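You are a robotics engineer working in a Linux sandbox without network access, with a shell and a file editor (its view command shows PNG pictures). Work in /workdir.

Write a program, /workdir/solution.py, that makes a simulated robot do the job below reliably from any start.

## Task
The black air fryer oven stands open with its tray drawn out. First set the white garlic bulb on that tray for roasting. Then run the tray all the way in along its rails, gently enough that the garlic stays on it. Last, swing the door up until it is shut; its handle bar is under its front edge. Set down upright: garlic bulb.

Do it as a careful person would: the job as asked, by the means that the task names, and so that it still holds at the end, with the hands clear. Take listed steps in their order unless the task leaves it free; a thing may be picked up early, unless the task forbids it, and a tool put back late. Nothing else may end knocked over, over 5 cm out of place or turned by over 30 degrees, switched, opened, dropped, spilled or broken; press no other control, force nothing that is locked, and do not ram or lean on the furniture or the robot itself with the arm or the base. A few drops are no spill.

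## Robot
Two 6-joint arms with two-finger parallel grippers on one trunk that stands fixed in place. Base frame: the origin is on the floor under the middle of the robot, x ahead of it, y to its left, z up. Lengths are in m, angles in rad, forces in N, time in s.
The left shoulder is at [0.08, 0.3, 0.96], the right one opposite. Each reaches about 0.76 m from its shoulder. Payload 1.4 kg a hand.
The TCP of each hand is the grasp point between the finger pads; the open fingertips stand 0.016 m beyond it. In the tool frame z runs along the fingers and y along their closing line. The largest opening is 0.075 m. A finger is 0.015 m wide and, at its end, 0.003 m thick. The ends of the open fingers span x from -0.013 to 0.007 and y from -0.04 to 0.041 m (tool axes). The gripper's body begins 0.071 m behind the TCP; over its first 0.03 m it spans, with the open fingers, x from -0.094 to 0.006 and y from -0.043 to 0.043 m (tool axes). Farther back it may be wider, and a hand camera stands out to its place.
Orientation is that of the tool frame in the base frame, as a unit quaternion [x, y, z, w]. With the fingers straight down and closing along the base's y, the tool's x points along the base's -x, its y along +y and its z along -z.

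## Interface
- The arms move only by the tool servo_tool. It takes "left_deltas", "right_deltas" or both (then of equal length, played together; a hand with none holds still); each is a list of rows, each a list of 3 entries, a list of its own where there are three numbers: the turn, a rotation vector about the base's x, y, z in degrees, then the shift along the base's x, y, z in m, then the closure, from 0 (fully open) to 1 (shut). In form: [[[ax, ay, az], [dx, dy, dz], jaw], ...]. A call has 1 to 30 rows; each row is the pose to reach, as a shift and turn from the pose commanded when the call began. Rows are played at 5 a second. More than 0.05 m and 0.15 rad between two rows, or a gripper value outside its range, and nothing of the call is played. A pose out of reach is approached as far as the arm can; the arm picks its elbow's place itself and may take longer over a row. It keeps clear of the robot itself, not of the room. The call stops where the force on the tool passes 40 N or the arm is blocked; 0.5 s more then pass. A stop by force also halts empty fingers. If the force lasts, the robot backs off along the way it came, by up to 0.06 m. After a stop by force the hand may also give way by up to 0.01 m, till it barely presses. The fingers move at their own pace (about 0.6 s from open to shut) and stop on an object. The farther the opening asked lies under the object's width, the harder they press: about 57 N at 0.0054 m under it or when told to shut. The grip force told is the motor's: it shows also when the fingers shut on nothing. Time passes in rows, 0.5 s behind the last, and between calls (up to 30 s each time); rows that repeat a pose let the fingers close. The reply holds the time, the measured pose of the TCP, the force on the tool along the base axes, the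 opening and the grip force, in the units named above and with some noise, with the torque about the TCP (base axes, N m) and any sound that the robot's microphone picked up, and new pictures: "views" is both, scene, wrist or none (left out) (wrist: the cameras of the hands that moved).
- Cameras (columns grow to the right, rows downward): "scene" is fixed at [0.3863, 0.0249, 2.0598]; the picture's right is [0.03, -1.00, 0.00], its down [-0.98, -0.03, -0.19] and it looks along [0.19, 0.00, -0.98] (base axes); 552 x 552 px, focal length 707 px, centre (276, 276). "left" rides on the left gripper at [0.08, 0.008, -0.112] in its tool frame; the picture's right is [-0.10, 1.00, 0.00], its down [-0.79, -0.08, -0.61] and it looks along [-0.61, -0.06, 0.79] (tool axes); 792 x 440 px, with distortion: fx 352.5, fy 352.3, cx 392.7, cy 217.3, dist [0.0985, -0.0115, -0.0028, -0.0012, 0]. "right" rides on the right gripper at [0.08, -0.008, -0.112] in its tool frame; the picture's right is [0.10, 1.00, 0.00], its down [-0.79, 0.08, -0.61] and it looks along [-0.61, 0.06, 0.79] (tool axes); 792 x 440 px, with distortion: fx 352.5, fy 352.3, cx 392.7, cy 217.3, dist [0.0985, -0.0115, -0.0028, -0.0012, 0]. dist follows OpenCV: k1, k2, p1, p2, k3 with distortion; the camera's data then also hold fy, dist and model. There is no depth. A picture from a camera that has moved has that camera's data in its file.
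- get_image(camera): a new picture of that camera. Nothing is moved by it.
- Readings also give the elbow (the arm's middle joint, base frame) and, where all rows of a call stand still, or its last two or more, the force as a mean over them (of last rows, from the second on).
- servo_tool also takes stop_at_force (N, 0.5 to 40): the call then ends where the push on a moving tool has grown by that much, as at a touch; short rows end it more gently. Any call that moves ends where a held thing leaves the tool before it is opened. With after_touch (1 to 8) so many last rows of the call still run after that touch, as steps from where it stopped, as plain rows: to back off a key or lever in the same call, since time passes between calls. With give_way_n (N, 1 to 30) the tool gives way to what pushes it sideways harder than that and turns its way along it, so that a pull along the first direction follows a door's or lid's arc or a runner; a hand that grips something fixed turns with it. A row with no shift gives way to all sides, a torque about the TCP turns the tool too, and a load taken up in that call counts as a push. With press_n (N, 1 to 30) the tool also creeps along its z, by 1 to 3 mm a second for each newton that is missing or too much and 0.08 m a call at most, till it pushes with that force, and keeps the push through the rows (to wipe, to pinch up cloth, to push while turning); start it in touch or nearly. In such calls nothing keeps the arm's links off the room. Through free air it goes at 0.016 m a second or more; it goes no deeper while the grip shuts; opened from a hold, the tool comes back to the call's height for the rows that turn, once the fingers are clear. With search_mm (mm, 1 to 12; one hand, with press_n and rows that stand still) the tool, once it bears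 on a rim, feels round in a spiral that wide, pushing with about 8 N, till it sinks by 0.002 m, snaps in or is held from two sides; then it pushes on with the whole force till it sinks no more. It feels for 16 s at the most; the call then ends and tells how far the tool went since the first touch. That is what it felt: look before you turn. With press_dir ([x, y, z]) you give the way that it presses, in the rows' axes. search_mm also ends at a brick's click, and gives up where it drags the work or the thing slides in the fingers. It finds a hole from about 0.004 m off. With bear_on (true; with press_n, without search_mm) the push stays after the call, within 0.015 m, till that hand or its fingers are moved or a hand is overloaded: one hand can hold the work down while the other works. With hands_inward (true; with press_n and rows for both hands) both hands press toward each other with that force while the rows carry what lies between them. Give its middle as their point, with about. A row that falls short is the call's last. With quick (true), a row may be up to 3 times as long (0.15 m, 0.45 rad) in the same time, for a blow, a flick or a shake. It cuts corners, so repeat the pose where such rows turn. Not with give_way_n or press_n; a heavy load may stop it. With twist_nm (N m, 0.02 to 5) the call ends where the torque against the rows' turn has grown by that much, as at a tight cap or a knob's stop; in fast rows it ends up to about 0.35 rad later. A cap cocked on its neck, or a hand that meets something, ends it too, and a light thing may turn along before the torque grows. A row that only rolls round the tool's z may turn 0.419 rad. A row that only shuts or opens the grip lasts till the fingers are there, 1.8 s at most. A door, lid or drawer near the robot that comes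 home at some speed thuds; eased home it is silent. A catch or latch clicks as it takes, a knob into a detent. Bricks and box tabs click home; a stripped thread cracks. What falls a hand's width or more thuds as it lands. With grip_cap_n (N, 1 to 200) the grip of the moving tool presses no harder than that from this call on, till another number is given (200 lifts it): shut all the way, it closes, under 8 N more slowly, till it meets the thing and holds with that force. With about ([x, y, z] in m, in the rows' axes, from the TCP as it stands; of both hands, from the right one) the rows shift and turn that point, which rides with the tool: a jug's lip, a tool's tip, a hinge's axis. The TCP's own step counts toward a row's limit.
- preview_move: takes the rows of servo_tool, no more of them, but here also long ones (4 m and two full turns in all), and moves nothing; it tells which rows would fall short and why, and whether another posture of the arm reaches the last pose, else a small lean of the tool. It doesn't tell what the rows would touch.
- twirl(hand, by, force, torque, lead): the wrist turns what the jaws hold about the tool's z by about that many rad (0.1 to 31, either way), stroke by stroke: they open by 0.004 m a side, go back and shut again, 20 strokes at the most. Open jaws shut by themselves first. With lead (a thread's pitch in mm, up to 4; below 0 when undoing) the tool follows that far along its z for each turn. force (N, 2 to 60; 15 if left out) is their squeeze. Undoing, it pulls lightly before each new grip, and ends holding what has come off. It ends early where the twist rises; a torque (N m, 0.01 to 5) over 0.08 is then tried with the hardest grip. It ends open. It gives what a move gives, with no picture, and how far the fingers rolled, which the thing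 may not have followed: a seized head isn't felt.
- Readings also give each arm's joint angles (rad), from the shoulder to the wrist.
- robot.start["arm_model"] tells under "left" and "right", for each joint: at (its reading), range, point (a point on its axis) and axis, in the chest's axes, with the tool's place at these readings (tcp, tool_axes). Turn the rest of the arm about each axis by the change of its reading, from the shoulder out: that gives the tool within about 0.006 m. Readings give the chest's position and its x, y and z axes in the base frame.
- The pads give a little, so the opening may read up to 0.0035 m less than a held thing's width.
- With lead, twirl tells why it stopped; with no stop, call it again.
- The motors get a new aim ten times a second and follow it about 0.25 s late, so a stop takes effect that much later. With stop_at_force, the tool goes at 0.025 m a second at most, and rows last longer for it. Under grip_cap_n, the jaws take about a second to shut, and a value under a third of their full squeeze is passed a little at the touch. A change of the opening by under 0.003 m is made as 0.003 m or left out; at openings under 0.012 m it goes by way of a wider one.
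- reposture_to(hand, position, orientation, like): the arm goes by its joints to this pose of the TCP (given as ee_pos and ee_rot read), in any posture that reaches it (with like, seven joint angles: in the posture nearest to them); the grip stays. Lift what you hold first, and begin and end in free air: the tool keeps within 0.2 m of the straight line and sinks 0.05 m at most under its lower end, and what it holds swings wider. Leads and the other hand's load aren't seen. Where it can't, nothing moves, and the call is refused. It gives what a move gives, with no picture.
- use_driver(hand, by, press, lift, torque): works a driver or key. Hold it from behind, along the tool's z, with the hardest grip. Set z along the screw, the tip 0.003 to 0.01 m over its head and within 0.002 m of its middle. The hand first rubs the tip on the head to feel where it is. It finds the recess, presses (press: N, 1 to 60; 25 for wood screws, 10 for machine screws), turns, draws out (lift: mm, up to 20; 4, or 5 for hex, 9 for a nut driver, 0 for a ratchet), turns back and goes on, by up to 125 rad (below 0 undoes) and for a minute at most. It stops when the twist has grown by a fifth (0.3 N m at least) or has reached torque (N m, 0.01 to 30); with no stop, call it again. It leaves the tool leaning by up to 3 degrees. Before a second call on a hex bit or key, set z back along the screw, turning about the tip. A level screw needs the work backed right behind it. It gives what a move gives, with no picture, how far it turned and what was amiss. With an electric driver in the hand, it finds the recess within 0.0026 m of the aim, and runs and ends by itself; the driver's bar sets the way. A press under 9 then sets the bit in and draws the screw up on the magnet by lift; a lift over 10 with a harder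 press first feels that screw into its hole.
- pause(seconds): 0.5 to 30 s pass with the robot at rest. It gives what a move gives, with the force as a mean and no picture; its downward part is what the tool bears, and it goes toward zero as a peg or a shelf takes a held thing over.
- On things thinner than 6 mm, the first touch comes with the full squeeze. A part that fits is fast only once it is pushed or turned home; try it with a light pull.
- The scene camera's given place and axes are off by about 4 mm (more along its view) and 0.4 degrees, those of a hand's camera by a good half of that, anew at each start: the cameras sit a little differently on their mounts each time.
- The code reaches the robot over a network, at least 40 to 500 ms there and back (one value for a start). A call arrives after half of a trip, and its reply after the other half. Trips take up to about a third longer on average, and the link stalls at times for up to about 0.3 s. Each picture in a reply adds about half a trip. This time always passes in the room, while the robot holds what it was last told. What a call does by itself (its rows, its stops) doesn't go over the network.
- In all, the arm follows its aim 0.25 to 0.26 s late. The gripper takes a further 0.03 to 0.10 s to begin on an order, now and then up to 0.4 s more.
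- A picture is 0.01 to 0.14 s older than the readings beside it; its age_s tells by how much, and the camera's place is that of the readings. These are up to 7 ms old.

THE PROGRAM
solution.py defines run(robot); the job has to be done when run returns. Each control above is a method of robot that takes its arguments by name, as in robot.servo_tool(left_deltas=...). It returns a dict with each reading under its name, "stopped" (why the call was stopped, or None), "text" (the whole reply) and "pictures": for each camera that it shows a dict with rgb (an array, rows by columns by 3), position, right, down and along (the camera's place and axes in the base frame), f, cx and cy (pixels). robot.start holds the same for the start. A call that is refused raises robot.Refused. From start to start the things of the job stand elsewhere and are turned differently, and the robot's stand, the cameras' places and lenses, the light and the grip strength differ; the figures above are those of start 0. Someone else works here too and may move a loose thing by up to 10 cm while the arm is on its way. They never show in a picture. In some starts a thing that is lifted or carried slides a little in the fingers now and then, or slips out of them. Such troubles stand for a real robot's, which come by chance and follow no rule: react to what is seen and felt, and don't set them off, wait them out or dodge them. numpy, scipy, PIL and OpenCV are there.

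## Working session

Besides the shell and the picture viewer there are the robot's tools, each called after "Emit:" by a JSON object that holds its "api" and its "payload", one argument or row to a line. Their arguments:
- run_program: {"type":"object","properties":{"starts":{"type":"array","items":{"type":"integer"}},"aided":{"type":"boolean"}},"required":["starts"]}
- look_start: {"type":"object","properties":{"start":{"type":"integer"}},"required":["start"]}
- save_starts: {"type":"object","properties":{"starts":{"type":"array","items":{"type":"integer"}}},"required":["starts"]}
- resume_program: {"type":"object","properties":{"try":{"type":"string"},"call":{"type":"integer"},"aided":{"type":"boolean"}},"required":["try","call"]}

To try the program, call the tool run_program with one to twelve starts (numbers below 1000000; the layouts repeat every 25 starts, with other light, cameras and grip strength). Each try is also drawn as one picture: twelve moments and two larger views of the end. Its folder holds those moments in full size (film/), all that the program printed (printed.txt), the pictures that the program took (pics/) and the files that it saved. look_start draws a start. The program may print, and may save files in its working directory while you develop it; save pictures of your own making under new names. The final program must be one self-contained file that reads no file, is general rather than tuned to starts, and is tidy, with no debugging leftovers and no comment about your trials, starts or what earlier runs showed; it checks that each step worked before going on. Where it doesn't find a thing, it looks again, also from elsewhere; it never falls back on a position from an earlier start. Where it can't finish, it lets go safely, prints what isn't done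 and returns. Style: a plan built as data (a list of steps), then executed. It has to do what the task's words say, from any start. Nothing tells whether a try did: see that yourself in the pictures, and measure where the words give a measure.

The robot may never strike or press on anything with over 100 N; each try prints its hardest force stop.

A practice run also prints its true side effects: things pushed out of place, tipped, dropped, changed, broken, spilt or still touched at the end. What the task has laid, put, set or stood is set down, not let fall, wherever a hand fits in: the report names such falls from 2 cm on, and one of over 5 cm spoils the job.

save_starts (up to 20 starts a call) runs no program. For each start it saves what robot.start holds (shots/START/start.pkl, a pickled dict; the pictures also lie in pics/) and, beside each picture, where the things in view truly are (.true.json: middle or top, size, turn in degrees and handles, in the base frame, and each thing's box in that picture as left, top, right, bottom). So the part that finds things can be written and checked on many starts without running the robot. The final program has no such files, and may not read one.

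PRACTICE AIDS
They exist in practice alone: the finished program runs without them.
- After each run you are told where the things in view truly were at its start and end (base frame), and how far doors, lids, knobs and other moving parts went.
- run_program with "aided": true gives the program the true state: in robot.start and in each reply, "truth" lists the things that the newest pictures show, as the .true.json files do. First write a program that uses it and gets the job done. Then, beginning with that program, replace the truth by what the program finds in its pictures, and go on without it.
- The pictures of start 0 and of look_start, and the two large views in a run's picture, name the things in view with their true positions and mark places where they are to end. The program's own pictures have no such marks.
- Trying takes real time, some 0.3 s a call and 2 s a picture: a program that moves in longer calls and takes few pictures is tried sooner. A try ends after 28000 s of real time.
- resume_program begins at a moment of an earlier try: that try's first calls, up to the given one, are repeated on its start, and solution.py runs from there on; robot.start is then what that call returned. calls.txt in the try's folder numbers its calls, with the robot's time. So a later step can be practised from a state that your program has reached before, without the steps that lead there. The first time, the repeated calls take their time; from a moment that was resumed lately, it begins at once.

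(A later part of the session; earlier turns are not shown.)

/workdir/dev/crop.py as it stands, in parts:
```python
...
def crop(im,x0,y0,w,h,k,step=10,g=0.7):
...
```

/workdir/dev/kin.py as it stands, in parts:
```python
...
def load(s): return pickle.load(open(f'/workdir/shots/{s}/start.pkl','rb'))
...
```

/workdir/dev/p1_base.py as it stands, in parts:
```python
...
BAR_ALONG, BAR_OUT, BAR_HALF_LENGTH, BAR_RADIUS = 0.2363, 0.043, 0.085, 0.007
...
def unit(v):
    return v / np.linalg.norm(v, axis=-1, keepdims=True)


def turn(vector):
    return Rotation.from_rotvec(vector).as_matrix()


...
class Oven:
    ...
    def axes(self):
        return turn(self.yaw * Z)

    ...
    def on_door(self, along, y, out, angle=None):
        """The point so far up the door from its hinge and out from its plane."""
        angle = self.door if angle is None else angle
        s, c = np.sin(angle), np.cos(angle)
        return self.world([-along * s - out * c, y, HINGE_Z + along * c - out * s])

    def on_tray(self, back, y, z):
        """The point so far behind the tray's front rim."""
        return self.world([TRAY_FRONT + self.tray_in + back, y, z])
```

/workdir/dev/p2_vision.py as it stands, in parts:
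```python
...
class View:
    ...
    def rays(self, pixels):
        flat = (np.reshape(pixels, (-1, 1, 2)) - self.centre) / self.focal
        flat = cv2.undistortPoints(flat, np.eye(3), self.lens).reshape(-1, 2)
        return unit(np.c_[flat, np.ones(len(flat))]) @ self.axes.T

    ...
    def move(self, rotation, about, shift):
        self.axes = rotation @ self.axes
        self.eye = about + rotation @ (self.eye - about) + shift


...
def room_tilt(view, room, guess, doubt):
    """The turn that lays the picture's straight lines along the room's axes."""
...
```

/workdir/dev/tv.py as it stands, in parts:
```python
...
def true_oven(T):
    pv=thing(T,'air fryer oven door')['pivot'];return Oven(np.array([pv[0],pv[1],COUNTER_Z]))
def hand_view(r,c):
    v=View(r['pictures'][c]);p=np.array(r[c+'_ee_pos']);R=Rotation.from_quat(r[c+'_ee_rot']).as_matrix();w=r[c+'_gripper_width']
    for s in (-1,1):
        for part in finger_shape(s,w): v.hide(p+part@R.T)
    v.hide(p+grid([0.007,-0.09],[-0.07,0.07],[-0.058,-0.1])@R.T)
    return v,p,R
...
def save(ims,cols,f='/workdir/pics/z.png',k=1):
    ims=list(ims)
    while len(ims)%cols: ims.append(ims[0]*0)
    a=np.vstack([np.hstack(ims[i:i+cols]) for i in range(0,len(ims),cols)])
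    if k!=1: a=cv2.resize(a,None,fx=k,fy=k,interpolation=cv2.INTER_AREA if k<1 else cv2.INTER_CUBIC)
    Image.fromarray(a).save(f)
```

```bash
cd /workdir && cat dev/p2_vision.py
```

```text
# ---------------------------------------------------------------- pictures

def sample(image, pixels):
    return ndimage.map_coordinates(image, [pixels[..., 1], pixels[..., 0]], order=1)


def gradient(image, blur):
    return [ndimage.gaussian_filter(image, blur, order=order) * blur for order in ((0, 1), (1, 0))]


def whiteness(rgb):
    """High on the garlic; low on the yellow stone and on everything dark."""
    return rgb[..., 2] - 0.55 * rgb[..., 1]


def yellowness(rgb):
    return np.log((rgb[..., 1] + 8) / (rgb[..., 2] + 8))


def redness(rgb):
    return np.log((rgb[..., 0] + 8) / (rgb[..., 1] + 8))


class View:
    """A picture with its camera."""

    def __init__(self, picture):
        self.rgb = np.asarray(picture["rgb"], np.float32)
        self.grey = np.log(self.rgb.mean(2) + 20)
        self.eye = np.array(picture["position"], float)
        axes = np.array([picture[key] for key in ("right", "down", "along")]).T
        self.axes = Rotation.from_matrix(axes).as_matrix()
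        self.focal = np.array([picture["f"], picture.get("fy", picture["f"])])
        self.centre = np.array([picture["cx"], picture["cy"]])
        self.lens = np.array(picture.get("dist", np.zeros(5)), float)
        self.free = np.ones(self.grey.shape, np.float32)

    def project(self, points):
        local = (np.asarray(points) - self.eye) @ self.axes
        depth = np.maximum(local[..., 2], 1e-3)
        x, y = local[..., 0] / depth, local[..., 1] / depth
        r = np.minimum(x * x + y * y, 3.0)
        k1, k2, p1, p2, k3 = self.lens
        gain = 1 + r * (k1 + r * (k2 + r * k3))
        bent = [x * gain + 2 * p1 * x * y + p2 * (r + 2 * x * x),
                y * gain + 2 * p2 * x * y + p1 * (r + 2 * y * y)]
        return np.stack(bent, -1) * self.focal + self.centre

    def rays(self, pixels):
        flat = (np.reshape(pixels, (-1, 1, 2)) - self.centre) / self.focal
        flat = cv2.undistortPoints(flat, np.eye(3), self.lens).reshape(-1, 2)
        return unit(np.c_[flat, np.ones(len(flat))]) @ self.axes.T

    def hide(self, points, margin=9):
        """Leave the convex outline of these points out of all fits."""
        pixels = np.clip(self.project(points), -5000, 5000).astype(np.int32)
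        outline = cv2.convexHull(pixels)
        cv2.fillConvexPoly(self.free, outline, 0.0)
        cv2.polylines(self.free, [outline], True, 0.0, 2 * margin)

    def move(self, rotation, about, shift):
        self.axes = rotation @ self.axes
        self.eye = about + rotation @ (self.eye - about) + shift


class Plan:
    """The scene picture redrawn from straight above, true to scale at one height."""
    STEP = 0.002

    def __init__(self, view, height):
        self.xs = np.arange(0.3, 1.05, self.STEP)
        self.ys = np.arange(-0.7, 0.65, self.STEP)
        self.points = grid(self.xs, self.ys, [height]).reshape(len(self.xs), -1, 3)
        pixels = view.project(self.points).astype(np.float32)
        self.rgb = cv2.remap(view.rgb, pixels, None, cv2.INTER_LINEAR, borderMode=cv2.BORDER_REPLICATE)
        self.seen = sample(view.free, pixels) > 0.5


def edge_match(view, slopes, edges, shifts):
    """How well straight edges (end, end, weight) lie on the picture's edges, for each shift."""
    points, tangents, weights = [], [], []
    for a, b, weight in edges:
        pieces = max(1, round(np.linalg.norm(b - a) / 0.03))
        steps = (np.arange(6 * pieces) + 0.5) / (6 * pieces)
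        points.append(a + np.outer(steps, b - a))
        tangents.append(np.tile(unit(b - a), (len(steps), 1)))
        weights += [weight / pieces] * pieces
    points, tangents = np.concatenate(points), np.concatenate(tangents)
    along = unit(view.project(points + 1e-3 * tangents) - view.project(points))
    pixels = view.project(points + shifts[:, None])
    across = sample(slopes[0], pixels) * along[:, 1] - sample(slopes[1], pixels) * along[:, 0]
    response = (across / (np.abs(across) + 0.06)).reshape(len(shifts), -1, 6)
    return np.abs(response.mean(2)) @ weights / np.sum(weights)


def edge_slopes(view, blur):
    return [slope * view.free for slope in gradient(view.grey, blur)]


def align_edges(view, edges, stages, reach):
    """The shift that lays the edges on the picture, coarse to fine, and its match."""
    shift = np.zeros(3)
    moves = np.asarray(reach) > 0
    for step, blur in stages:
        shifts = shift + grid(*[span(limit, step) for limit in reach])
        match = edge_match(view, edge_slopes(view, blur), edges, shifts)
        shift, reach = shifts[match.argmax()], 1.5 * step * moves
    return shift, match.max()


def tube_edges(a, b, radius, eye, weight):
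    side = radius * unit(np.cross(b - a, a - eye))
    return [(a + side, b + side, weight), (a - side, b - side, weight)]


def handle_edges(oven, eye):
    ends = (-BAR_HALF_LENGTH, BAR_HALF_LENGTH)
    edges = tube_edges(*(oven.on_door(BAR_ALONG, 0.85 * y, BAR_OUT) for y in ends), BAR_RADIUS, eye, 2.0)
    for y in ends:
        post = (oven.on_door(BAR_ALONG, y, out) for out in (DOOR_OUTER + 0.006, BAR_OUT - 0.008))
        edges += tube_edges(*post, BAR_RADIUS, eye, 1.0)
    return edges


def door_end_edges(oven):
    corners = [oven.on_door(DOOR_LENGTH, side * DOOR_HALF_WIDTH, out)
               for side, out in ((-1, DOOR_INNER), (1, DOOR_INNER), (1, DOOR_OUTER), (-1, DOOR_OUTER))]
    return [(corners[i - 1], corners[i], weight) for i, weight in enumerate((0.5, 1.5, 0.5, 1.5))]


def tray_front_edges(oven):
    corners = [oven.on_tray(0.005, side * TRAY_HALF_WIDTH, z)
               for side, z in ((-1, TRAY_RIM), (1, TRAY_RIM), (1, TRAY_BOTTOM), (-1, TRAY_BOTTOM))]
    return [(corners[i - 1], corners[i], weight) for i, weight in enumerate((0.5, 1.0, 0.5, 1.0))]


def door_plan_edges(oven):
    """The edges of the open door and of its window that show from above."""
    def at(along, y):
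        return oven.on_door(along, y, DOOR_INNER)
    edges = []
    for top, half in ((DOOR_LENGTH, DOOR_HALF_WIDTH), (WINDOW_TOP, WINDOW_HALF_WIDTH)):
        edges.append((at(top, -half), at(top, half), 2.0))
        edges += [(at(0.15, y), at(top, y), 1.0) for y in (-half, half)]
    return edges


def find_oven(view):
    """The open oven in the scene picture, or None."""
    plan = Plan(view, COUNTER_Z + 0.055)
    red = ndimage.uniform_filter(plan.rgb[..., 0], 3)
    dark = np.clip(0.65 - red / np.percentile(red[plan.seen], 75), -0.3, 0.3)
    dark = (dark * plan.seen)[::2, ::2].astype(np.float32)
    offsets = grid(span(0.3, 2 * plan.STEP), span(0.3, 2 * plan.STEP), [0.0])
    side = round(np.sqrt(len(offsets)))
    candidates = []
    for yaw in np.radians(span(24, 3)):
        x, y, _ = (offsets @ turn(yaw * Z)).T
        x, y = x + DOOR_LENGTH * np.sin(DOOR_OPEN), np.abs(y) - DOOR_HALF_WIDTH
        depth = np.minimum(x, -y)
        kernel = (np.sign(depth) * (np.abs(depth) < 0.028) * (x < 0.2)).reshape(side, side)
        match = cv2.filter2D(dark, -1, kernel.astype(np.float32), borderType=cv2.BORDER_CONSTANT)
        x, y, _ = plan.points[::2, ::2][np.unravel_index(match.argmax(), match.shape)]
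        candidates.append((match.max(), yaw, np.array([x, y, COUNTER_Z])))
    _, rough_yaw, origin = max(candidates, key=lambda c: c[0])
    front = Oven(origin, rough_yaw).world(-0.22 * X)
    best, best_match = None, 0.2
    for yaw in rough_yaw + np.radians(span(4, 0.5)):
        oven = Oven(front + 0.22 * turn(yaw * Z) @ X, yaw)
        shift, match = align_edges(view, door_plan_edges(oven), ((0.002, 1.2), (0.0007, 1.0)), (0.016, 0.016, 0))
        if match > best_match:
            best, best_match = Oven(oven.origin + shift, yaw), match
    return best


def room_tilt(view, room, guess, doubt):
    """The turn that lays the picture's straight lines along the room's axes."""
    grey = (255 * (view.rgb.mean(2) / 255) ** 0.7).astype(np.uint8)
    lines = cv2.createLineSegmentDetector().detect(grey)[0]
    if lines is None:
        return guess
    a, b = lines.reshape(-1, 2, 2).astype(float).transpose(1, 0, 2)
    length = np.linalg.norm(b - a, axis=1)
    keep = (length > 22) & (sample(view.free, (3 * a + b) / 4) * sample(view.free, (a + 3 * b) / 4) > 0.5)
    if keep.sum() < 6:
        return guess
    normals = unit(np.cross(view.rays(a[keep]), view.rays(b[keep])))
    weight = np.minimum(length[keep], 100) / 50

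    def misfit(vectors):
        return np.abs(normals @ np.swapaxes(turn(vectors), -1, -2) @ room).min(-1)

    offsets = grid(*[span(2.5 * doubt, doubt / 3)] * 3)
    votes = np.exp(-(misfit(guess + offsets) / 0.015) ** 2) @ weight
    best = guess + offsets[np.argmax(votes - 0.5 * (offsets ** 2).sum(1) / doubt ** 2)]
    for width in (0.02, 0.01):
        def residuals(v):
            return np.r_[np.sqrt(weight) * np.tanh(misfit(v) / width), 0.5 * (v - guess) / doubt]
        best = least_squares(residuals, best).x
    return best


Bulb = namedtuple("Bulb", "waist axis match")


def garlic_outline(view, waist, axis):
    """Points along the garlic's outline in the picture, with their outward normals."""
    u = unit(np.cross(axis, [0.3, 0.9, 0.1]))
    angles = np.linspace(0, 2 * np.pi, 24, endpoint=False)
    circle = np.outer(np.cos(angles), u) + np.outer(np.sin(angles), np.cross(axis, u))
    radii, heights = GARLIC_RINGS.T[:, :, None, None]
    rings = view.project(waist + radii * circle + (heights - GARLIC_WAIST) * axis).astype(np.float32)
    body, stem = (cv2.convexHull(part.reshape(-1, 2)).reshape(-1, 2) for part in (rings[:4], rings[3:]))
    spacing = cv2.arcLength(body, True) / 70
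    points, normals = [], []
    for hull, other in ((body, stem), (stem, body)):
        sides = np.roll(hull, -1, 0) - hull
        ends = np.cumsum(np.linalg.norm(sides, axis=1))
        walked = np.arange(spacing / 2, ends[-1], spacing)
        index = np.searchsorted(ends, walked)
        along = unit(sides[index])
        on_hull = hull[index] + sides[index] - along * (ends[index] - walked)[:, None]
        outward = along[:, ::-1] * [1, -1]
        outer = [cv2.pointPolygonTest(other, tuple(p), False) < 0 for p in (on_hull + outward).tolist()]
        points.append(on_hull[outer])
        normals.append(outward[outer])
    return np.concatenate(points), np.concatenate(normals)


def leaning(lean):
    return turn([lean[0], lean[1], 0.0]) @ Z


def fit_garlic(view, near, reach, axes=(Z,), free_axis=False):
    """The garlic's pose near a place, from its outline in a hand's picture."""
    white = whiteness(view.rgb)
    level = 0.03 * np.percentile(view.rgb[..., 1], 85)
    hidden = ndimage.binary_dilation(ndimage.uniform_filter(redness(view.rgb), 3) > 0.8, iterations=4)

    def responder(blur):
        slopes = [slope * ~hidden for slope in gradient(white, blur)]

        def respond(points, normals):
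            fall = -(sample(slopes[0], points) * normals[:, 0] + sample(slopes[1], points) * normals[:, 1])
            return (fall / (np.abs(fall) + level)).mean(-1)
        return respond

    coarse, fine = responder(3.0), responder(1.3)
    distance = np.linalg.norm(near - view.eye)
    middle = view.project(near)
    slides = grid(*[span(reach / distance * view.focal[0], 4.0)] * 2)
    guesses = []
    for axis in axes:
        points, normals = garlic_outline(view, near, axis)
        for scale in np.exp(span(min(reach / distance, 0.2), 0.05)):
            match = coarse(middle + scale * (points[::2] - middle) + slides[:, None], normals[::2])
            waist = view.eye + view.rays(middle + slides[match.argmax()])[0] * distance / scale
            guesses.append(Bulb(waist, axis, match.max()))

    def refined(guess):
        frame = Rotation.align_vectors([guess.axis], [Z])[0].as_matrix()

        def pose(v):
            return guess.waist + 0.002 * v[:3], frame @ leaning(0.1 * v[3:]) if free_axis else guess.axis

        v = np.zeros(5 if free_axis else 3)
        for respond in (coarse, fine):
            result = minimize(lambda v: -respond(*garlic_outline(view, *pose(v))), v, method="Nelder-Mead",
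                              options={"initial_simplex": np.vstack([v, v + np.eye(len(v))]),
                                       "xatol": 0.05, "fatol": 1e-3, "maxfev": 250})
            v = result.x
        return Bulb(*pose(v), -result.fun)

    guesses.sort(key=lambda bulb: -bulb.match)
    return max(map(refined, guesses[:2 + len(axes) // 4]), key=lambda bulb: bulb.match)


def find_garlic(view, height, allowed):
    """The garlic's waist in the scene picture, taken to be at this height, or None."""
    plan = Plan(view, height)
    offsets = grid(span(0.04, plan.STEP), span(0.04, plan.STEP))
    radius, angle = np.hypot(*offsets.T), np.arctan2(*offsets.T)
    side = round(np.sqrt(len(offsets)))

    def mean(image, where):
        return cv2.filter2D(image, -1, (where / where.sum()).reshape(side, side).astype(np.float32))

    white, yellow = whiteness(plan.rgb), yellowness(plan.rgb)
    contrasts = []
    for direction in np.radians(np.arange(0, 360, 45)):
        sector = np.cos(angle - direction) > np.cos(np.pi / 8)
        contrasts.append(mean(white, sector & (radius > 0.006) & (radius < 0.022))
                         - mean(white, sector & (radius > 0.028) & (radius < 0.038)))
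    pale = np.clip((np.percentile(yellow[plan.seen], 75) - mean(yellow, radius < 0.02)) / 0.15, 0, 1)
    brightness = np.percentile(plan.rgb[plan.seen][:, 1], 75)
    match = np.sort(contrasts, 0)[1:5].mean(0) / brightness * pale * plan.seen * allowed(plan.points)
    if match.max() < 0.1:
        return None
    rough = plan.points[np.unravel_index(match.argmax(), match.shape)]
    ray = fit_garlic(view, rough, 0.01).waist - view.eye
    return view.eye + ray * (height - view.eye[2]) / ray[2], match.max()
```

```bash
cd /workdir && cat dev/lib0.py dev/kin.py dev/tv.py dev/t5.py dev/e2.py
```

```text
import numpy as np, pickle
from scipy.spatial.transform import Rotation as Rot, Slerp
np.set_printoptions(precision=4,suppress=True,linewidth=160)
def ori(yaw,pitch,roll=0):
    F=np.array([[0,0,1],[0,1,0],[-1,0,0.]])
    return Rot.from_euler('ZYX',[yaw,pitch,roll],degrees=True).as_matrix()@F
def ypr(R):
    F=np.array([[0,0,1],[0,1,0],[-1,0,0.]])
    return Rot.from_matrix(R@F.T).as_euler('ZYX',degrees=True)
LOG=[]
class Hand:
    def __init__(s,robot,name):
        s.robot=robot;s.name=name;s.read(robot.start);s.p=s.pos.copy();s.R=s.rot.copy();s.jaw=0.
    def read(s,r):
        s.r=r;s.pos=np.array(r[s.name+'_ee_pos']);s.rot=Rot.from_quat(r[s.name+'_ee_rot']).as_matrix()
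    def go(s,p=None,R=None,jaw=None,v=0.03,w=0.12,hold=0,tag='',**kw):
        p=s.p if p is None else np.array(p,float);R=s.R if R is None else R;jaw=s.jaw if jaw is None else jaw
        rv=Rot.from_matrix(R@s.R.T).as_rotvec();d=p-s.p
        n=int(max(1,np.ceil(np.linalg.norm(d)/v),np.ceil(np.linalg.norm(rv)/w)))
        n=min(n,30-hold)
        rows=[[list(np.degrees(rv)*min(1,k/n)),list(d*min(1,k/n)),jaw] for k in range(1,n+1+hold)]
        r=s.robot.servo_tool(**{s.name+'_deltas':rows},**kw);s.read(r);s.p,s.R,s.jaw=p,R,jaw
        if r['stopped']: s.p,s.R=s.pos.copy(),s.rot.copy()
        print(tag,s.name,'t',r['time'],'want',p,'err',s.pos-p,'rot',np.degrees(Rot.from_matrix(s.rot@R.T).as_rotvec()).round(1),'F',r[s.name+'_wrist_force'],'w',r[s.name+'_gripper_width'],r['stopped'],'q',r[s.name+'_joint angles'])
        extra=[l for l in r['text'].split('\n') if not l.startswith(('left_','right_','chest','time'))]
        if extra: print('    ',extra)
        LOG.append((tag,r))
        return r
def dump(): pickle.dump(LOG,open('log.pkl','wb'))
import numpy as np, pickle
from scipy.spatial.transform import Rotation as Rot
from scipy.optimize import least_squares
np.set_printoptions(precision=3,suppress=True,linewidth=160)
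class Arm:
    def __init__(s,model,chest=(0,0,0.96)):
        k=[0,1,3,4,5,6]
        s.at=np.array(model['at'])[k]; s.rng=np.array(model['range'])[k]
        s.pt=np.array(model['point'])[k]+chest; s.ax=np.array(model['axis'])[k]
        s.ax/=np.linalg.norm(s.ax,axis=1)[:,None]
        s.tcp=np.array(model['tcp'])+chest; s.R=Rot.from_matrix(np.array(model['tool_axes']).T).as_matrix()
    def fk(s,q,full=False):
        R=np.eye(3);t=np.zeros(3);pts=[]
        for i in range(6):
            pts.append(R@s.pt[i]+t)
            Ri=Rot.from_rotvec(s.ax[i]*(q[i]-s.at[i])).as_matrix()
            t=t+R@(s.pt[i]-Ri@s.pt[i]);R=R@Ri
        if full: return R@s.tcp+t,R@s.R,pts
        return R@s.tcp+t,R@s.R
    def ik(s,p,R,q0=None):
        def f(q):
            a,B=s.fk(q); return np.r_[a-p,0.2*Rot.from_matrix(B@R.T).as_rotvec()]
        q0=np.array([0,0.8,1.0,0,1.57,0]) if q0 is None else q0
        r=least_squares(f,np.clip(q0,s.rng[:,0]+1e-3,s.rng[:,1]-1e-3),bounds=(s.rng[:,0],s.rng[:,1]))
        return r.x,np.linalg.norm(r.fun)
def ori(yaw,pitch,roll=0):
    F=np.array([[0,0,1],[0,1,0],[-1,0,0.]])
    return Rot.from_euler('ZYX',[yaw,pitch,roll],degrees=True).as_matrix()@F
def load(s): return pickle.load(open(f'/workdir/shots/{s}/start.pkl','rb'))
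def backproj(p,u,v,z):
    d=p['along']+p['right']*(u-p['cx'])/p['f']+p['down']*(v-p['cy'])/p['f']
    return p['position']+d*(z-p['position'][2])/d[2]
import pickle,json,sys,time
exec(open('/workdir/dev/p1_base.py').read()+open('/workdir/dev/p2_vision.py').read())
from PIL import Image
np.set_printoptions(precision=4,suppress=True,linewidth=170)
def thing(T,n,key=None): return [x for x in T if x['name']==n and (key is None or key in x)][0]
def true_oven(T):
    pv=thing(T,'air fryer oven door')['pivot'];return Oven(np.array([pv[0],pv[1],COUNTER_Z]))
def hand_view(r,c):
    v=View(r['pictures'][c]);p=np.array(r[c+'_ee_pos']);R=Rotation.from_quat(r[c+'_ee_rot']).as_matrix();w=r[c+'_gripper_width']
    for s in (-1,1):
        for part in finger_shape(s,w): v.hide(p+part@R.T)
    v.hide(p+grid([0.007,-0.09],[-0.07,0.07],[-0.058,-0.1])@R.T)
    return v,p,R
def draw(v,edges=(),pts=None,flip=True,mask=False):
    im=(255*(v.rgb/255)**.8).astype('uint8').copy()
    if mask: im[v.free<.5]=im[v.free<.5]//2+np.array([0,0,80],'uint8')
    for a,b,_ in edges:
        cv2.polylines(im,[(v.project(np.linspace(a,b,8))*16).astype(np.int32)],False,(0,255,0),1,cv2.LINE_AA,4)
    if pts is not None:
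        for q in pts: cv2.circle(im,tuple((q*16).astype(int).tolist()),12,(0,255,0),-1,cv2.LINE_AA,4)
    return im[::-1,::-1] if flip else im
def save(ims,cols,f='/workdir/pics/z.png',k=1):
    ims=list(ims)
    while len(ims)%cols: ims.append(ims[0]*0)
    a=np.vstack([np.hstack(ims[i:i+cols]) for i in range(0,len(ims),cols)])
    if k!=1: a=cv2.resize(a,None,fx=k,fy=k,interpolation=cv2.INTER_AREA if k<1 else cv2.INTER_CUBIC)
    Image.fromarray(a).save(f)
from tv import *
ims=[];gi=[]
for s in (0,18,13,14,19,21,7,6):
    L=dict(pickle.load(open(f'../runs/005_start{s}/log.pkl','rb')))
    o=true_oven(L['start']['truth']);print('start',s)
    for c,tags in (('right',('start','g1','g2')),('left',('start','o1','o2','o3','o4','o5'))):
        w=np.zeros(3);doubt=np.radians(3.5)
        for tag in tags:
            r=L[tag];v,p,R=hand_view(r,c)
            w=room_tilt(v,np.eye(3),w,doubt);doubt=np.radians(2);v.move(turn(w),p,0)
            txt=f'{tag} {np.degrees(w).round(1)}'
            if tag[0]=='g':
                g=np.array(thing(r['truth'],'garlic bulb')['centre']);g[2]=COUNTER_Z+GARLIC_WAIST
                t=time.time();b=fit_garlic(v,g,0.03);txt+=f' {((g-b.waist)*1000).round(1)} {b.match:.2f} {time.time()-t:.1f}s'
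                u=v.project(b.waist);im=draw(v,pts=garlic_outline(v,b.waist,b.axis)[0],flip=False)
                gi.append(cv2.getRectSubPix(np.ascontiguousarray(im),(180,180),tuple(u))[::-1,::-1])
            if tag in('o1','o2','o5'):
                E=handle_edges(o,v.eye)+door_end_edges(o)+tray_front_edges(o)
                sh,m=align_edges(v,E,((0.003,3.0),(0.001,1.5),(0.0004,1.0)),(0.027,)*3)
                txt+=f' {(-sh*1000).round(1)} {m:.2f}'
                v.move(np.eye(3),p,-sh)
                if s in (18,21) and tag!='o2': ims.append(draw(v,handle_edges(o,v.eye)+door_end_edges(o)+tray_front_edges(o),mask=True))
            print('   ',c[0],txt,end=';')
        print()
save(ims,2);save(gi,8,'/workdir/pics/z2.png')
def run(robot):
    L=Hand(robot,'left');R=Hand(robot,'right')
    LOG.append(('start',robot.start))
    T=robot.start['truth']
    g=np.array([t for t in T if t['name']=='garlic bulb'][0]['centre']);g[2]=0.938
    pv=np.array([t for t in T if t['name']=='air fryer oven door'][0]['pivot'])
    o=np.array([pv[0]-0.773,pv[1],0])
    L.go([L.p[0]+0.02,0.28,1.02],ori(0,45,0))
    R.go([R.p[0]+0.02,-0.28,1.04],ori(0,45,0))
    yaw=np.degrees(np.arctan2(g[1]+0.3,g[0]-0.06));e=np.array([np.cos(np.radians(yaw)),np.sin(np.radians(yaw)),0])
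    p=42 if np.hypot(g[0]-0.06,g[1]+0.3)<0.66 else 32
    R.go(g-0.09*e+[0,0,0.08],ori(yaw,p),views='wrist',tag='g1')
    R.go(g-0.055*e+[0,0,0.04],ori(yaw,p),views='both',tag='g2')
    R.go(g-0.09*e+[0,0,0.1],ori(yaw,p))
    R.go([0.38,-0.28,1.05],ori(0,45))
    L.go(o+[0.44,0,1.02],ori(-10,30,0),views='wrist',tag='o1')
    L.go(o+[0.46,0,0.99],ori(-10,25,0),views='wrist',tag='o2')
    L.go(o+[0.46,0,1.08],ori(-10,28,0))
    L.go(o+[0.66,0.03,1.07],ori(-10,28,0),views='wrist',tag='o3')
    L.go(o+[0.56,0.03,1.08],ori(-10,25,-90))
    L.go(o+[0.57,0.03,1.02],ori(-10,25,-90),views='wrist',tag='o4')
    L.go(o+[0.44,0.03,1.02],ori(-10,15,-90))
    L.go(o+[0.45,0.02,0.96],ori(-10,10,-90),views='wrist',tag='o5')
    dump()
```

View /workdir/start0/pics/000_scene.png

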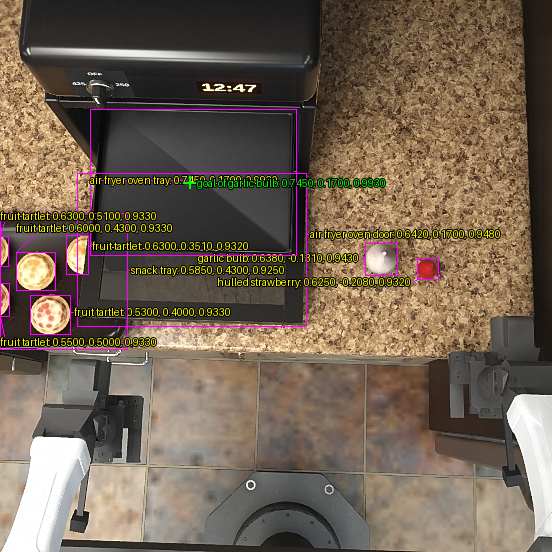

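```bash
cd /workdir && cat shots/0/pics/000_scene.true.json | python3 -c "
import json,sys
d=json.load(sys.stdin)
for t in (d if isinstance(d,list) else d.get('things',d)): print(t)
"; ls runs/005_start0 runs/005_start0/pics; nproc; free -g; cat dev/mont.py dev/crop.py
```

```text
{'name': 'garlic bulb', 'centre': [0.638, -0.131, 0.943], 'size': [0.052, 0.045, 0.057], 'yaw': 160.0, 'tilt': 0, 'foot_top_z': [0.914, 0.971], 'box': [365, 243, 397, 275]}
{'name': 'air fryer oven tray', 'top': [0.745, 0.17, 0.993], 'size': [0.28, 0.2], 'yaw': -90.0}
{'name': 'air fryer oven tray', 'centre': [0.745, 0.17, 0.993], 'handles': [[0.625, 0.17, 1.005]], 'moves': 'slides', 'axis': [-1.0, 0.0, 0.0], 'now': 0.17, 'shut_open': [0.0, 0.17], 'box': [90, 109, 296, 255]}
{'name': 'air fryer oven door', 'centre': [0.642, 0.17, 0.948], 'handles': [[0.533, 0.17, 0.925]], 'moves': 'turns', 'axis': [0.0, -1.0, 0.0], 'pivot': [0.773, 0.17, 0.934], 'now': 81.8, 'shut_open': [0.0, 88.0], 'box': [77, 173, 306, 326]}
{'name': 'fruit tartlet', 'centre': [0.53, 0.4, 0.933], 'corners': [[0.522, 0.37, 0.936], [0.56, 0.392, 0.936], [0.538, 0.43, 0.936], [0.5, 0.408, 0.936]], 'top_z': 0.952, 'box': [30, 295, 70, 334]}
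{'name': 'hulled strawberry', 'centre': [0.625, -0.208, 0.932], 'size': [0.034, 0.034, 0.036], 'yaw': -180.0, 'tilt': 0, 'foot_top_z': [0.914, 0.95], 'box': [417, 258, 438, 279]}
{'name': 'snack tray', 'centre': [0.585, 0.43, 0.925], 'size': [0.22, 0.3, 0.022], 'yaw': -176.0, 'tilt': 0, 'foot_top_z': [0.914, 0.936], 'box': [0, 213, 127, 349]}
{'name': 'fruit tartlet', 'centre': [0.55, 0.5, 0.933], 'corners': [[0.547, 0.469, 0.936], [0.581, 0.497, 0.936], [0.553, 0.531, 0.936], [0.519, 0.503, 0.936]], 'top_z': 0.952, 'box': [0, 283, 9, 316]}
{'name': 'fruit tartlet', 'centre': [0.6, 0.43, 0.933], 'corners': [[0.618, 0.405, 0.936], [0.625, 0.448, 0.936], [0.582, 0.455, 0.936], [0.575, 0.412, 0.936]], 'top_z': 0.952, 'box': [16, 252, 55, 290]}
{'name': 'fruit tartlet', 'centre': [0.63, 0.351, 0.932], 'corners': [[0.643, 0.323, 0.936], [0.658, 0.364, 0.935], [0.616, 0.379, 0.935], [0.601, 0.338, 0.936]], 'top_z': 0.95, 'box': [66, 235, 88, 274]}
{'name': 'fruit tartlet', 'centre': [0.63, 0.51, 0.933], 'corners': [[0.608, 0.488, 0.936], [0.652, 0.488, 0.936], [0.652, 0.532, 0.936], [0.608, 0.532, 0.936]], 'top_z': 0.952, 'box': [0, 236, 8, 266]}
{'name': 'can drawer', 'centre': [0.744, -0.11, 0.746], 'handles': [[0.498, -0.11, 0.768]], 'moves': 'slides', 'axis': [-1.0, 0.0, 0.0], 'now': 0.0, 'shut_open': [0.0, 0.432]}
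runs/005_start0:
calls.txt
film
film.png
log.pkl
pics
printed.txt
solution.py

runs/005_start0/pics:
000_left.json
000_left.png
000_right.json
000_right.png
000_scene.json
000_scene.png
003_right.json
003_right.png
005_right.json
005_right.png
005_scene.json
005_scene.png
008_left.json
008_left.png
010_left.json
010_left.png
012_left.json
012_left.png
015_left.json
015_left.png
018_left.json
018_left.png
2
               total        used        free      shared  buff/cache   available
Mem:               3           0           3           0           0           3
Swap:              0           0           0
import sys,numpy as np
from PIL import Image,ImageDraw
# usage: mont.py out cols gamma files...
out,cols,g=sys.argv[1],int(sys.argv[2]),float(sys.argv[3])
ims=[]
for f in sys.argv[4:]:
    im=Image.open(f).convert('RGB')
    if ('left' in f or 'right' in f): im=im.rotate(180)
    im=Image.fromarray(((np.array(im)/255.)**g*255).astype('uint8'))
    ImageDraw.Draw(im).text((4,4),'/'.join(f.split('/')[-3:]),fill=(255,255,0)); ims.append(im)
w=max(i.width for i in ims);h=max(i.height for i in ims)
M=Image.new('RGB',(w*cols,h*((len(ims)+cols-1)//cols)))
for k,i in enumerate(ims): M.paste(i,(k%cols*w,k//cols*h))
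M.save(out)
import sys,numpy as np
from PIL import Image,ImageDraw
def crop(im,x0,y0,w,h,k,step=10,g=0.7):
    a=im.crop((x0,y0,x0+w,y0+h)).resize((w*k,h*k),Image.BICUBIC)
    a=Image.fromarray(((np.array(a)/255.)**g*255).astype('uint8'));d=ImageDraw.Draw(a)
    for x in range(-(-x0//step)*step,x0+w,step):
        d.line([((x-x0+.5)*k,0),((x-x0+.5)*k,8)],fill=(255,255,0));d.text(((x-x0)*k,8),str(x),fill=(255,255,0))
        for y in range(-(-y0//step)*step,y0+h,step): d.ellipse([(x-x0+.5)*k-1,(y-y0+.5)*k-1,(x-x0+.5)*k+1,(y-y0+.5)*k+1],fill=(0,255,0))
    for y in range(-(-y0//step)*step,y0+h,step): d.text((0,(y-y0)*k),str(y),fill=(255,255,0))
    return a
```

```bash
cd /workdir && python3 dev/mont.py pics/m.png 2 0.7 runs/005_start0/pics/00[35]_right.png runs/005_start0/pics/0{08,10,15,18}_left.png
```

```text
(no output)
```

View /workdir/pics/m.png

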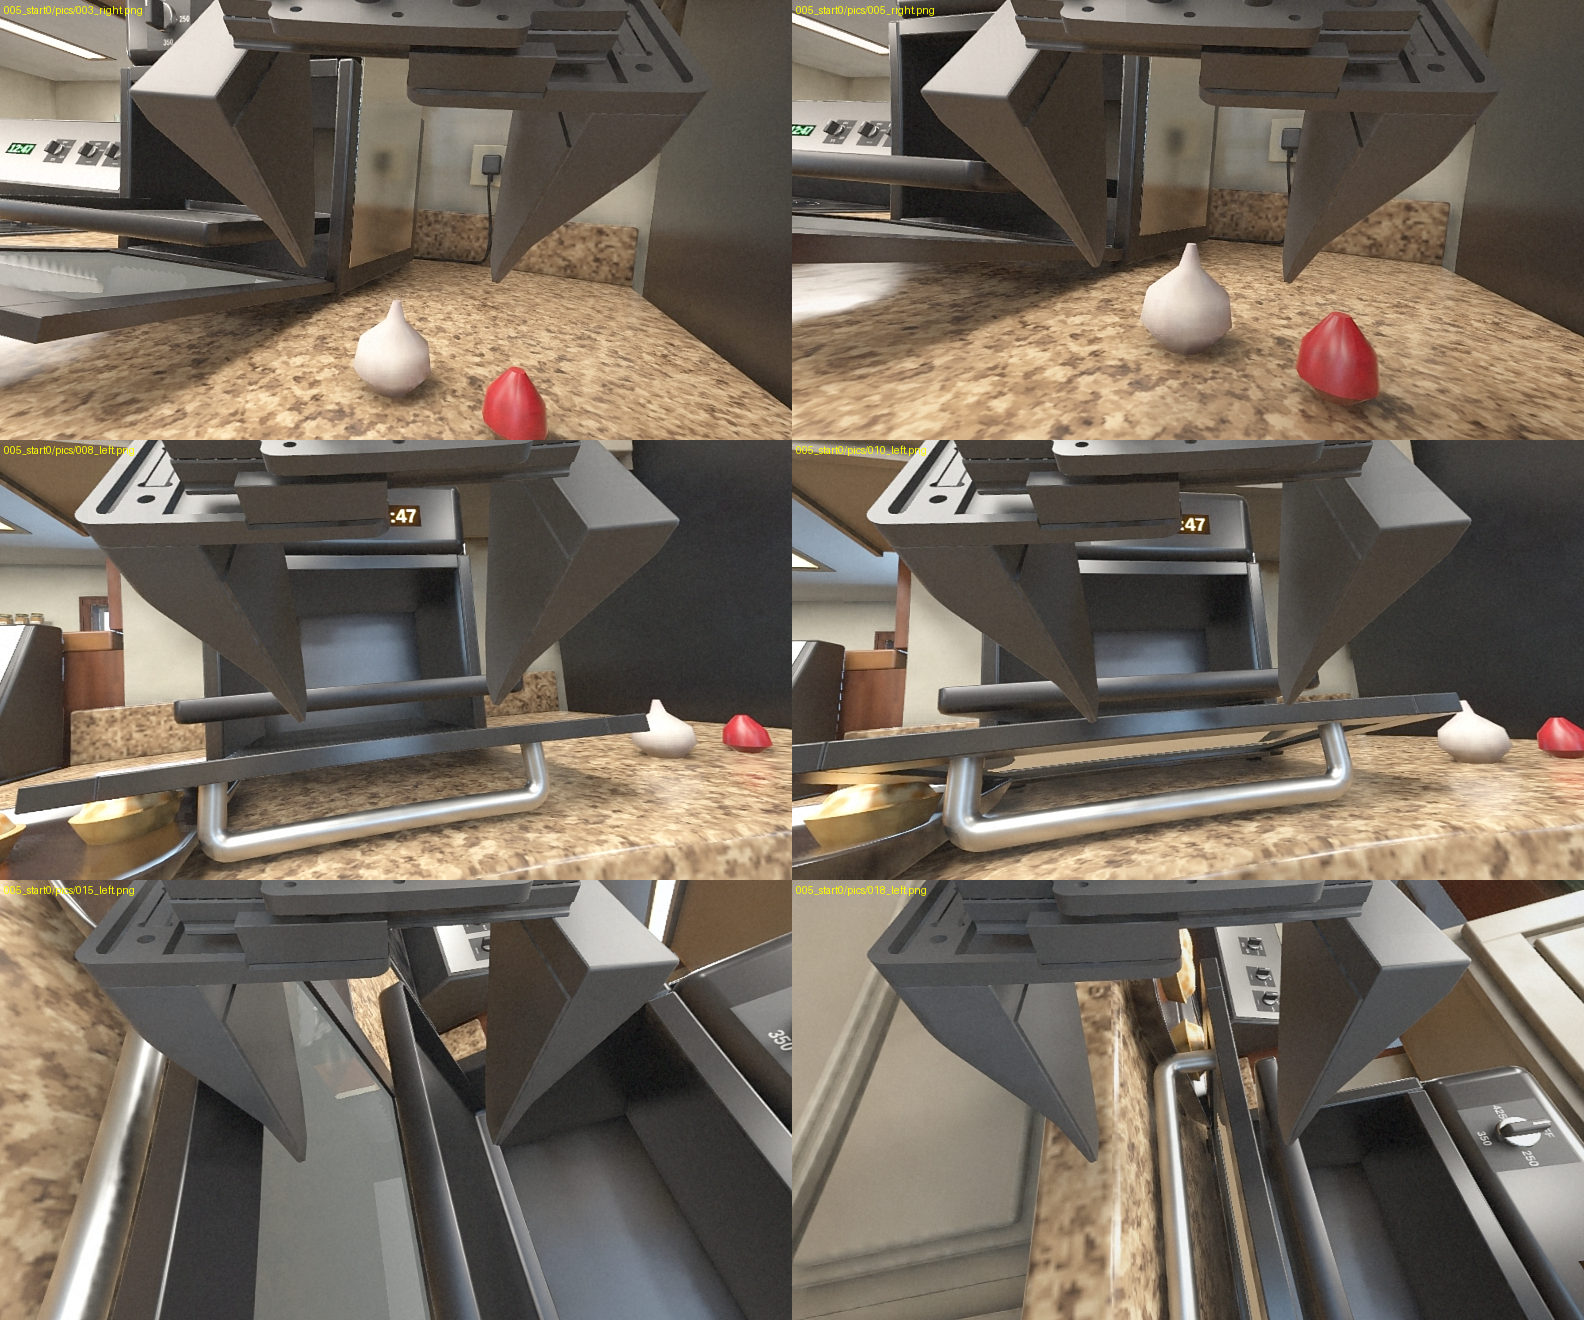

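View /workdir/runs/005_start0/film.png

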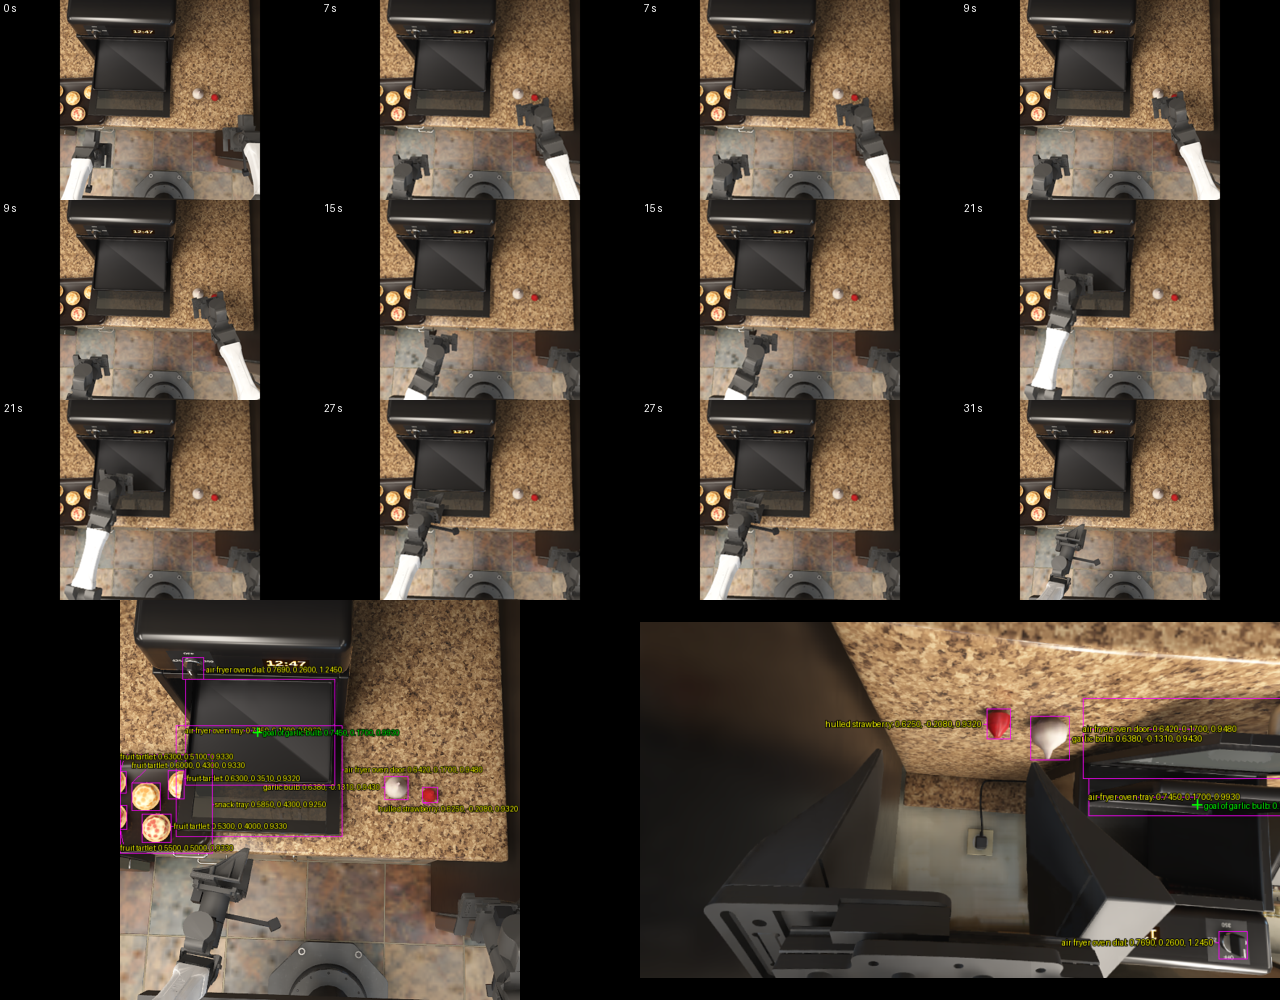

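```bash
cd /workdir/dev && cat > c1.py <<'E'
from tv import *
from crop import crop
L=dict(pickle.load(open('../runs/005_start0/log.pkl','rb')))
ims=[]
for tag,boxes in (('o1',[(0,330,200,100),(160,240,200,100),(470,220,200,100),(160,330,200,100),(440,290,200,100),(300,300,200,100)]),):
    im=Image.fromarray(L[tag]['pictures']['left']['rgb']).rotate(180)
    for b in boxes: ims.append(np.array(crop(im,*b,4,20)))
save(ims,2)
E
python3 c1.py
```

```text
(no output)
```

View /workdir/pics/z.png

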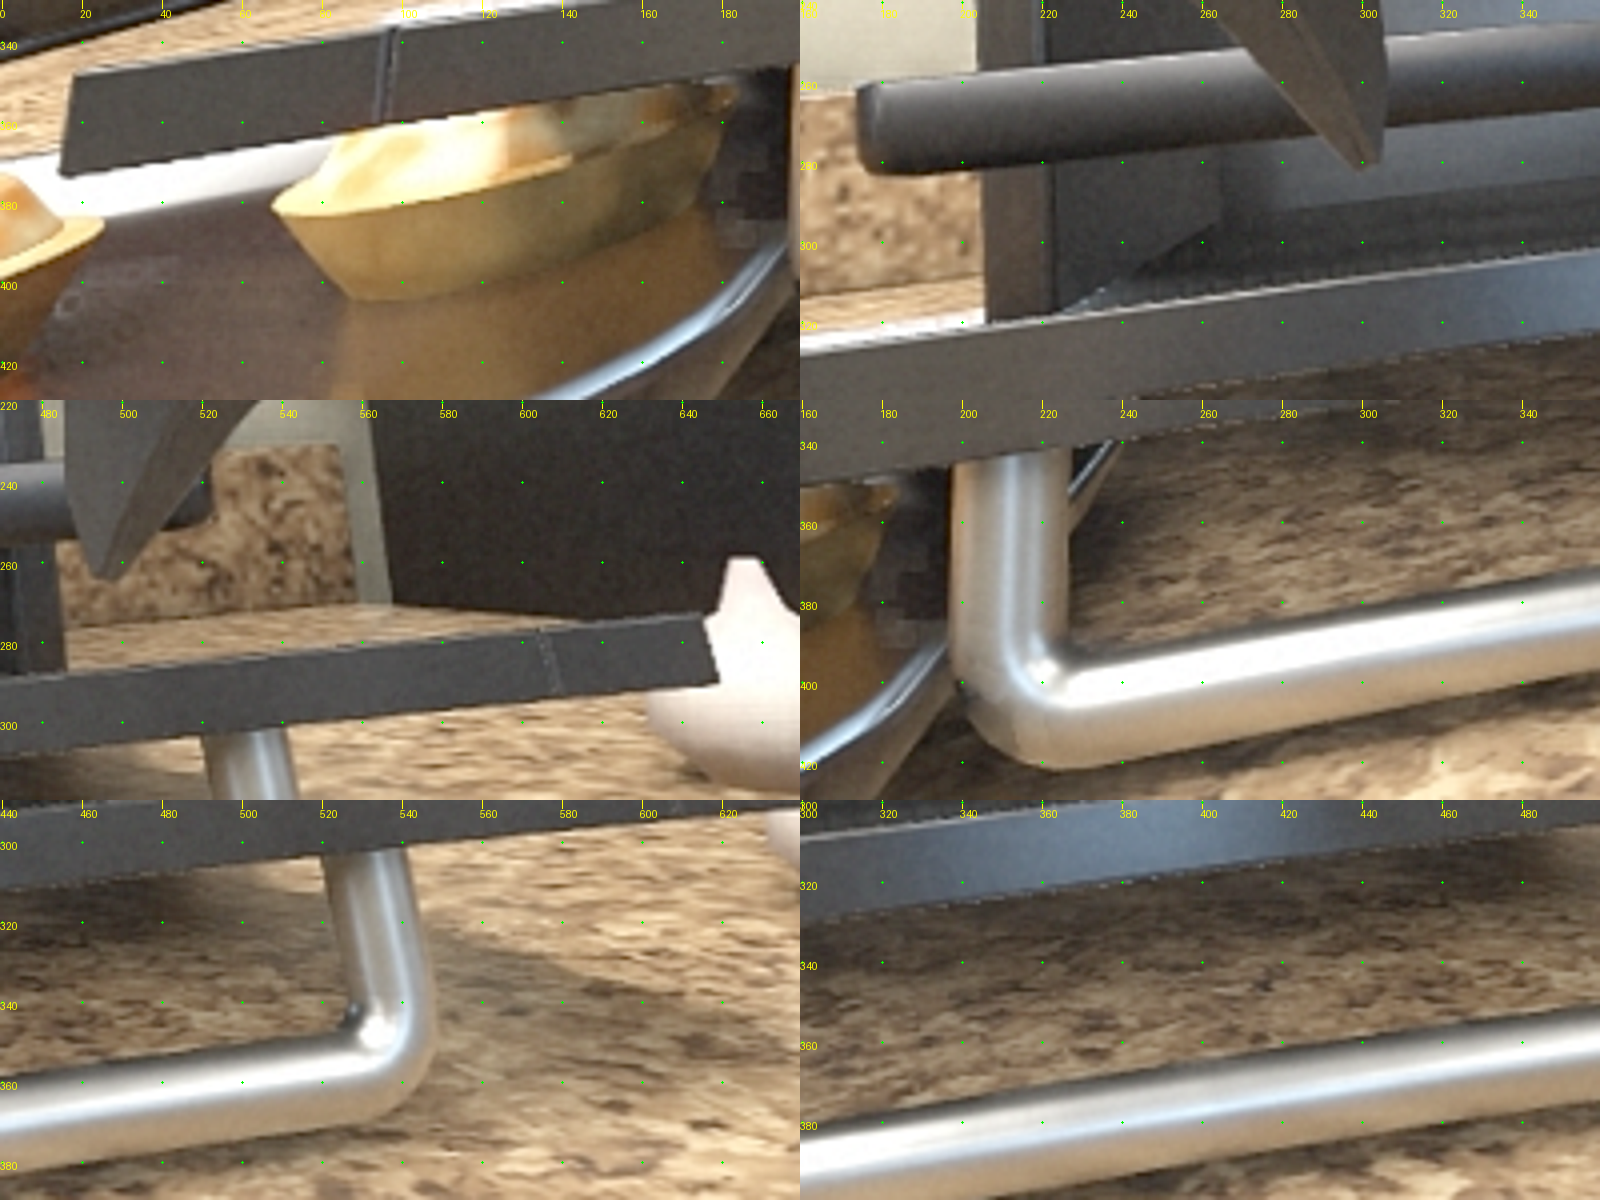

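```bash
cd /workdir/dev && cat > c2.py <<'E'
from tv import *
L=dict(pickle.load(open('../runs/005_start0/log.pkl','rb')))
o=true_oven(L['start']['truth'])
r=L['o1'];v,p,R=hand_view(r,'left')
w=room_tilt(v,np.eye(3),np.zeros(3),np.radians(3.5));v.move(turn(w),p,0);print(np.degrees(w))
def ray(u,vv): return v.rays(np.array([791.-u,439.-vv]))[0]
def pl(P,u,vv): d=ray(u,vv);return np.cross(P-v.eye,d)/np.linalg.norm(P-v.eye)*350
def line(a,b,u,vv,rad=0):
    d=ray(u,vv);n=unit(np.cross(b-a,d));return [(abs(n@(a-v.eye))-rad)/np.linalg.norm((a+b)/2-v.eye)*350]
e0,A0=v.eye.copy(),v.axes.copy()
def f(x):
    v.eye=e0+x[:3];v.axes=turn(x[3:6])@A0
    Ld,di,do,bh,br,tt,tb,th=x[6:]
    res=[pl(o.on_door(Ld,.174,di),18,347.5),pl(o.on_door(Ld,.174,do),14.5,373),pl(o.on_door(Ld,-.174,di),645,273.5),pl(o.on_door(Ld,-.174,do),649.5,290.5),
     pl(o.on_door(Ld,.144,di),97,336.5),pl(o.on_door(Ld,-.144,di),605,277)]
    for y,pts in((bh,[(196.5,380),(226.5,380),(198,350),(226.5,350)]),(-bh,[(523.5,320),(545.5,320),(520,303),(541,301)])):
        for q in pts: res.append(line(o.on_door(BAR_ALONG,y,0),o.on_door(BAR_ALONG,y,.04),*q,br))
    for q in[(300,381.5),(300,404),(480,355),(480,374.5)]: res.append(line(o.on_door(BAR_ALONG,-.05,BAR_OUT),o.on_door(BAR_ALONG,.05,BAR_OUT),*q,br))
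    for z,pts in((tt,[(200,257),(340,246),(460,237)]),(tb,[(200,281),(340,267.5),(470,255)])):
        for q in pts: res.append(line(o.on_tray(.005,-.1,z),o.on_tray(.005,.1,z),*q))
    res.append(line(o.on_tray(.005,th,.07),o.on_tray(.005,th,.1),174,270));res.append(line(o.on_tray(.005,-th,.07),o.on_tray(.005,-th,.1),522,242))
    res+= [x[3:6]/.01,[(Ld-.254)/.002]]
    return np.concatenate(res)
s=least_squares(f,np.r_[np.zeros(6),.254,-.001,.011,.09,.007,.094,.076,.155],x_scale=.001);print(s.x,s.fun.round(1))
E
python3 c2.py
```

```text
[0.9436 2.5886 2.7611]
[ 0.1266 -0.0269  0.8407  0.0088 -0.0082  0.0781  0.2541 -0.8635 -0.8525 -0.8198  0.846   0.9447  0.933   0.0949] [-0.   0.2  0.9 -0.6  0.9  0.7 -0.  -0.2  1.2 -0.5 -0.9  1.5 -0.5  0.2 -2.7 -0.6 -0.2 -3.8  0.5  1.8  0.5  1.8 -0.3 -2.1 -0.3 -2.1  3.2 -4.1  3.8 -2.8  2.4  0.1  2.3
  1.2  0.4  0.8  1.2  1.2  0.9 -0.8  7.8  0. ]
```

```bash
cd /workdir/dev && sed -i 's|res+= \[x\[3:6\]/.01,\[(Ld-.254)/.002\]\]|res+= [x[3:6]/.01,[(Ld-.254)/.002],x[:3]/.02,(x[7:]-np.array([-.001,.011,.09,.007,.094,.076,.155]))/.02]|; s|,x_scale=.001)|,method="lm")|' c2.py && python3 c2.py
```

```text
[0.9436 2.5886 2.7611]
[ 0.0226 -0.0092  0.0982  0.0027  0.011   0.0243  0.2525 -0.1096 -0.0985 -0.0147  0.1043  0.199   0.1813  0.1447] [-0.1 -0.  -0.9 -0.3  0.2 -1.  -0.1 -0.1 -0.2 -0.3 -0.4 -0.  -0.3  0.  -2.  -0.5 -0.1 -2.9  8.5 -7.5  8.4 -7.2 -7.3  6.6 -7.4  6.2  7.5 -8.   7.5 -7.3  1.5  0.   1.3
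  0.7  0.3  0.1  1.6  1.8  0.3  1.1  2.4 -0.8  1.1 -0.5  4.9 -5.4 -5.5 -5.2  4.9  5.3  5.3 -0.5]
```

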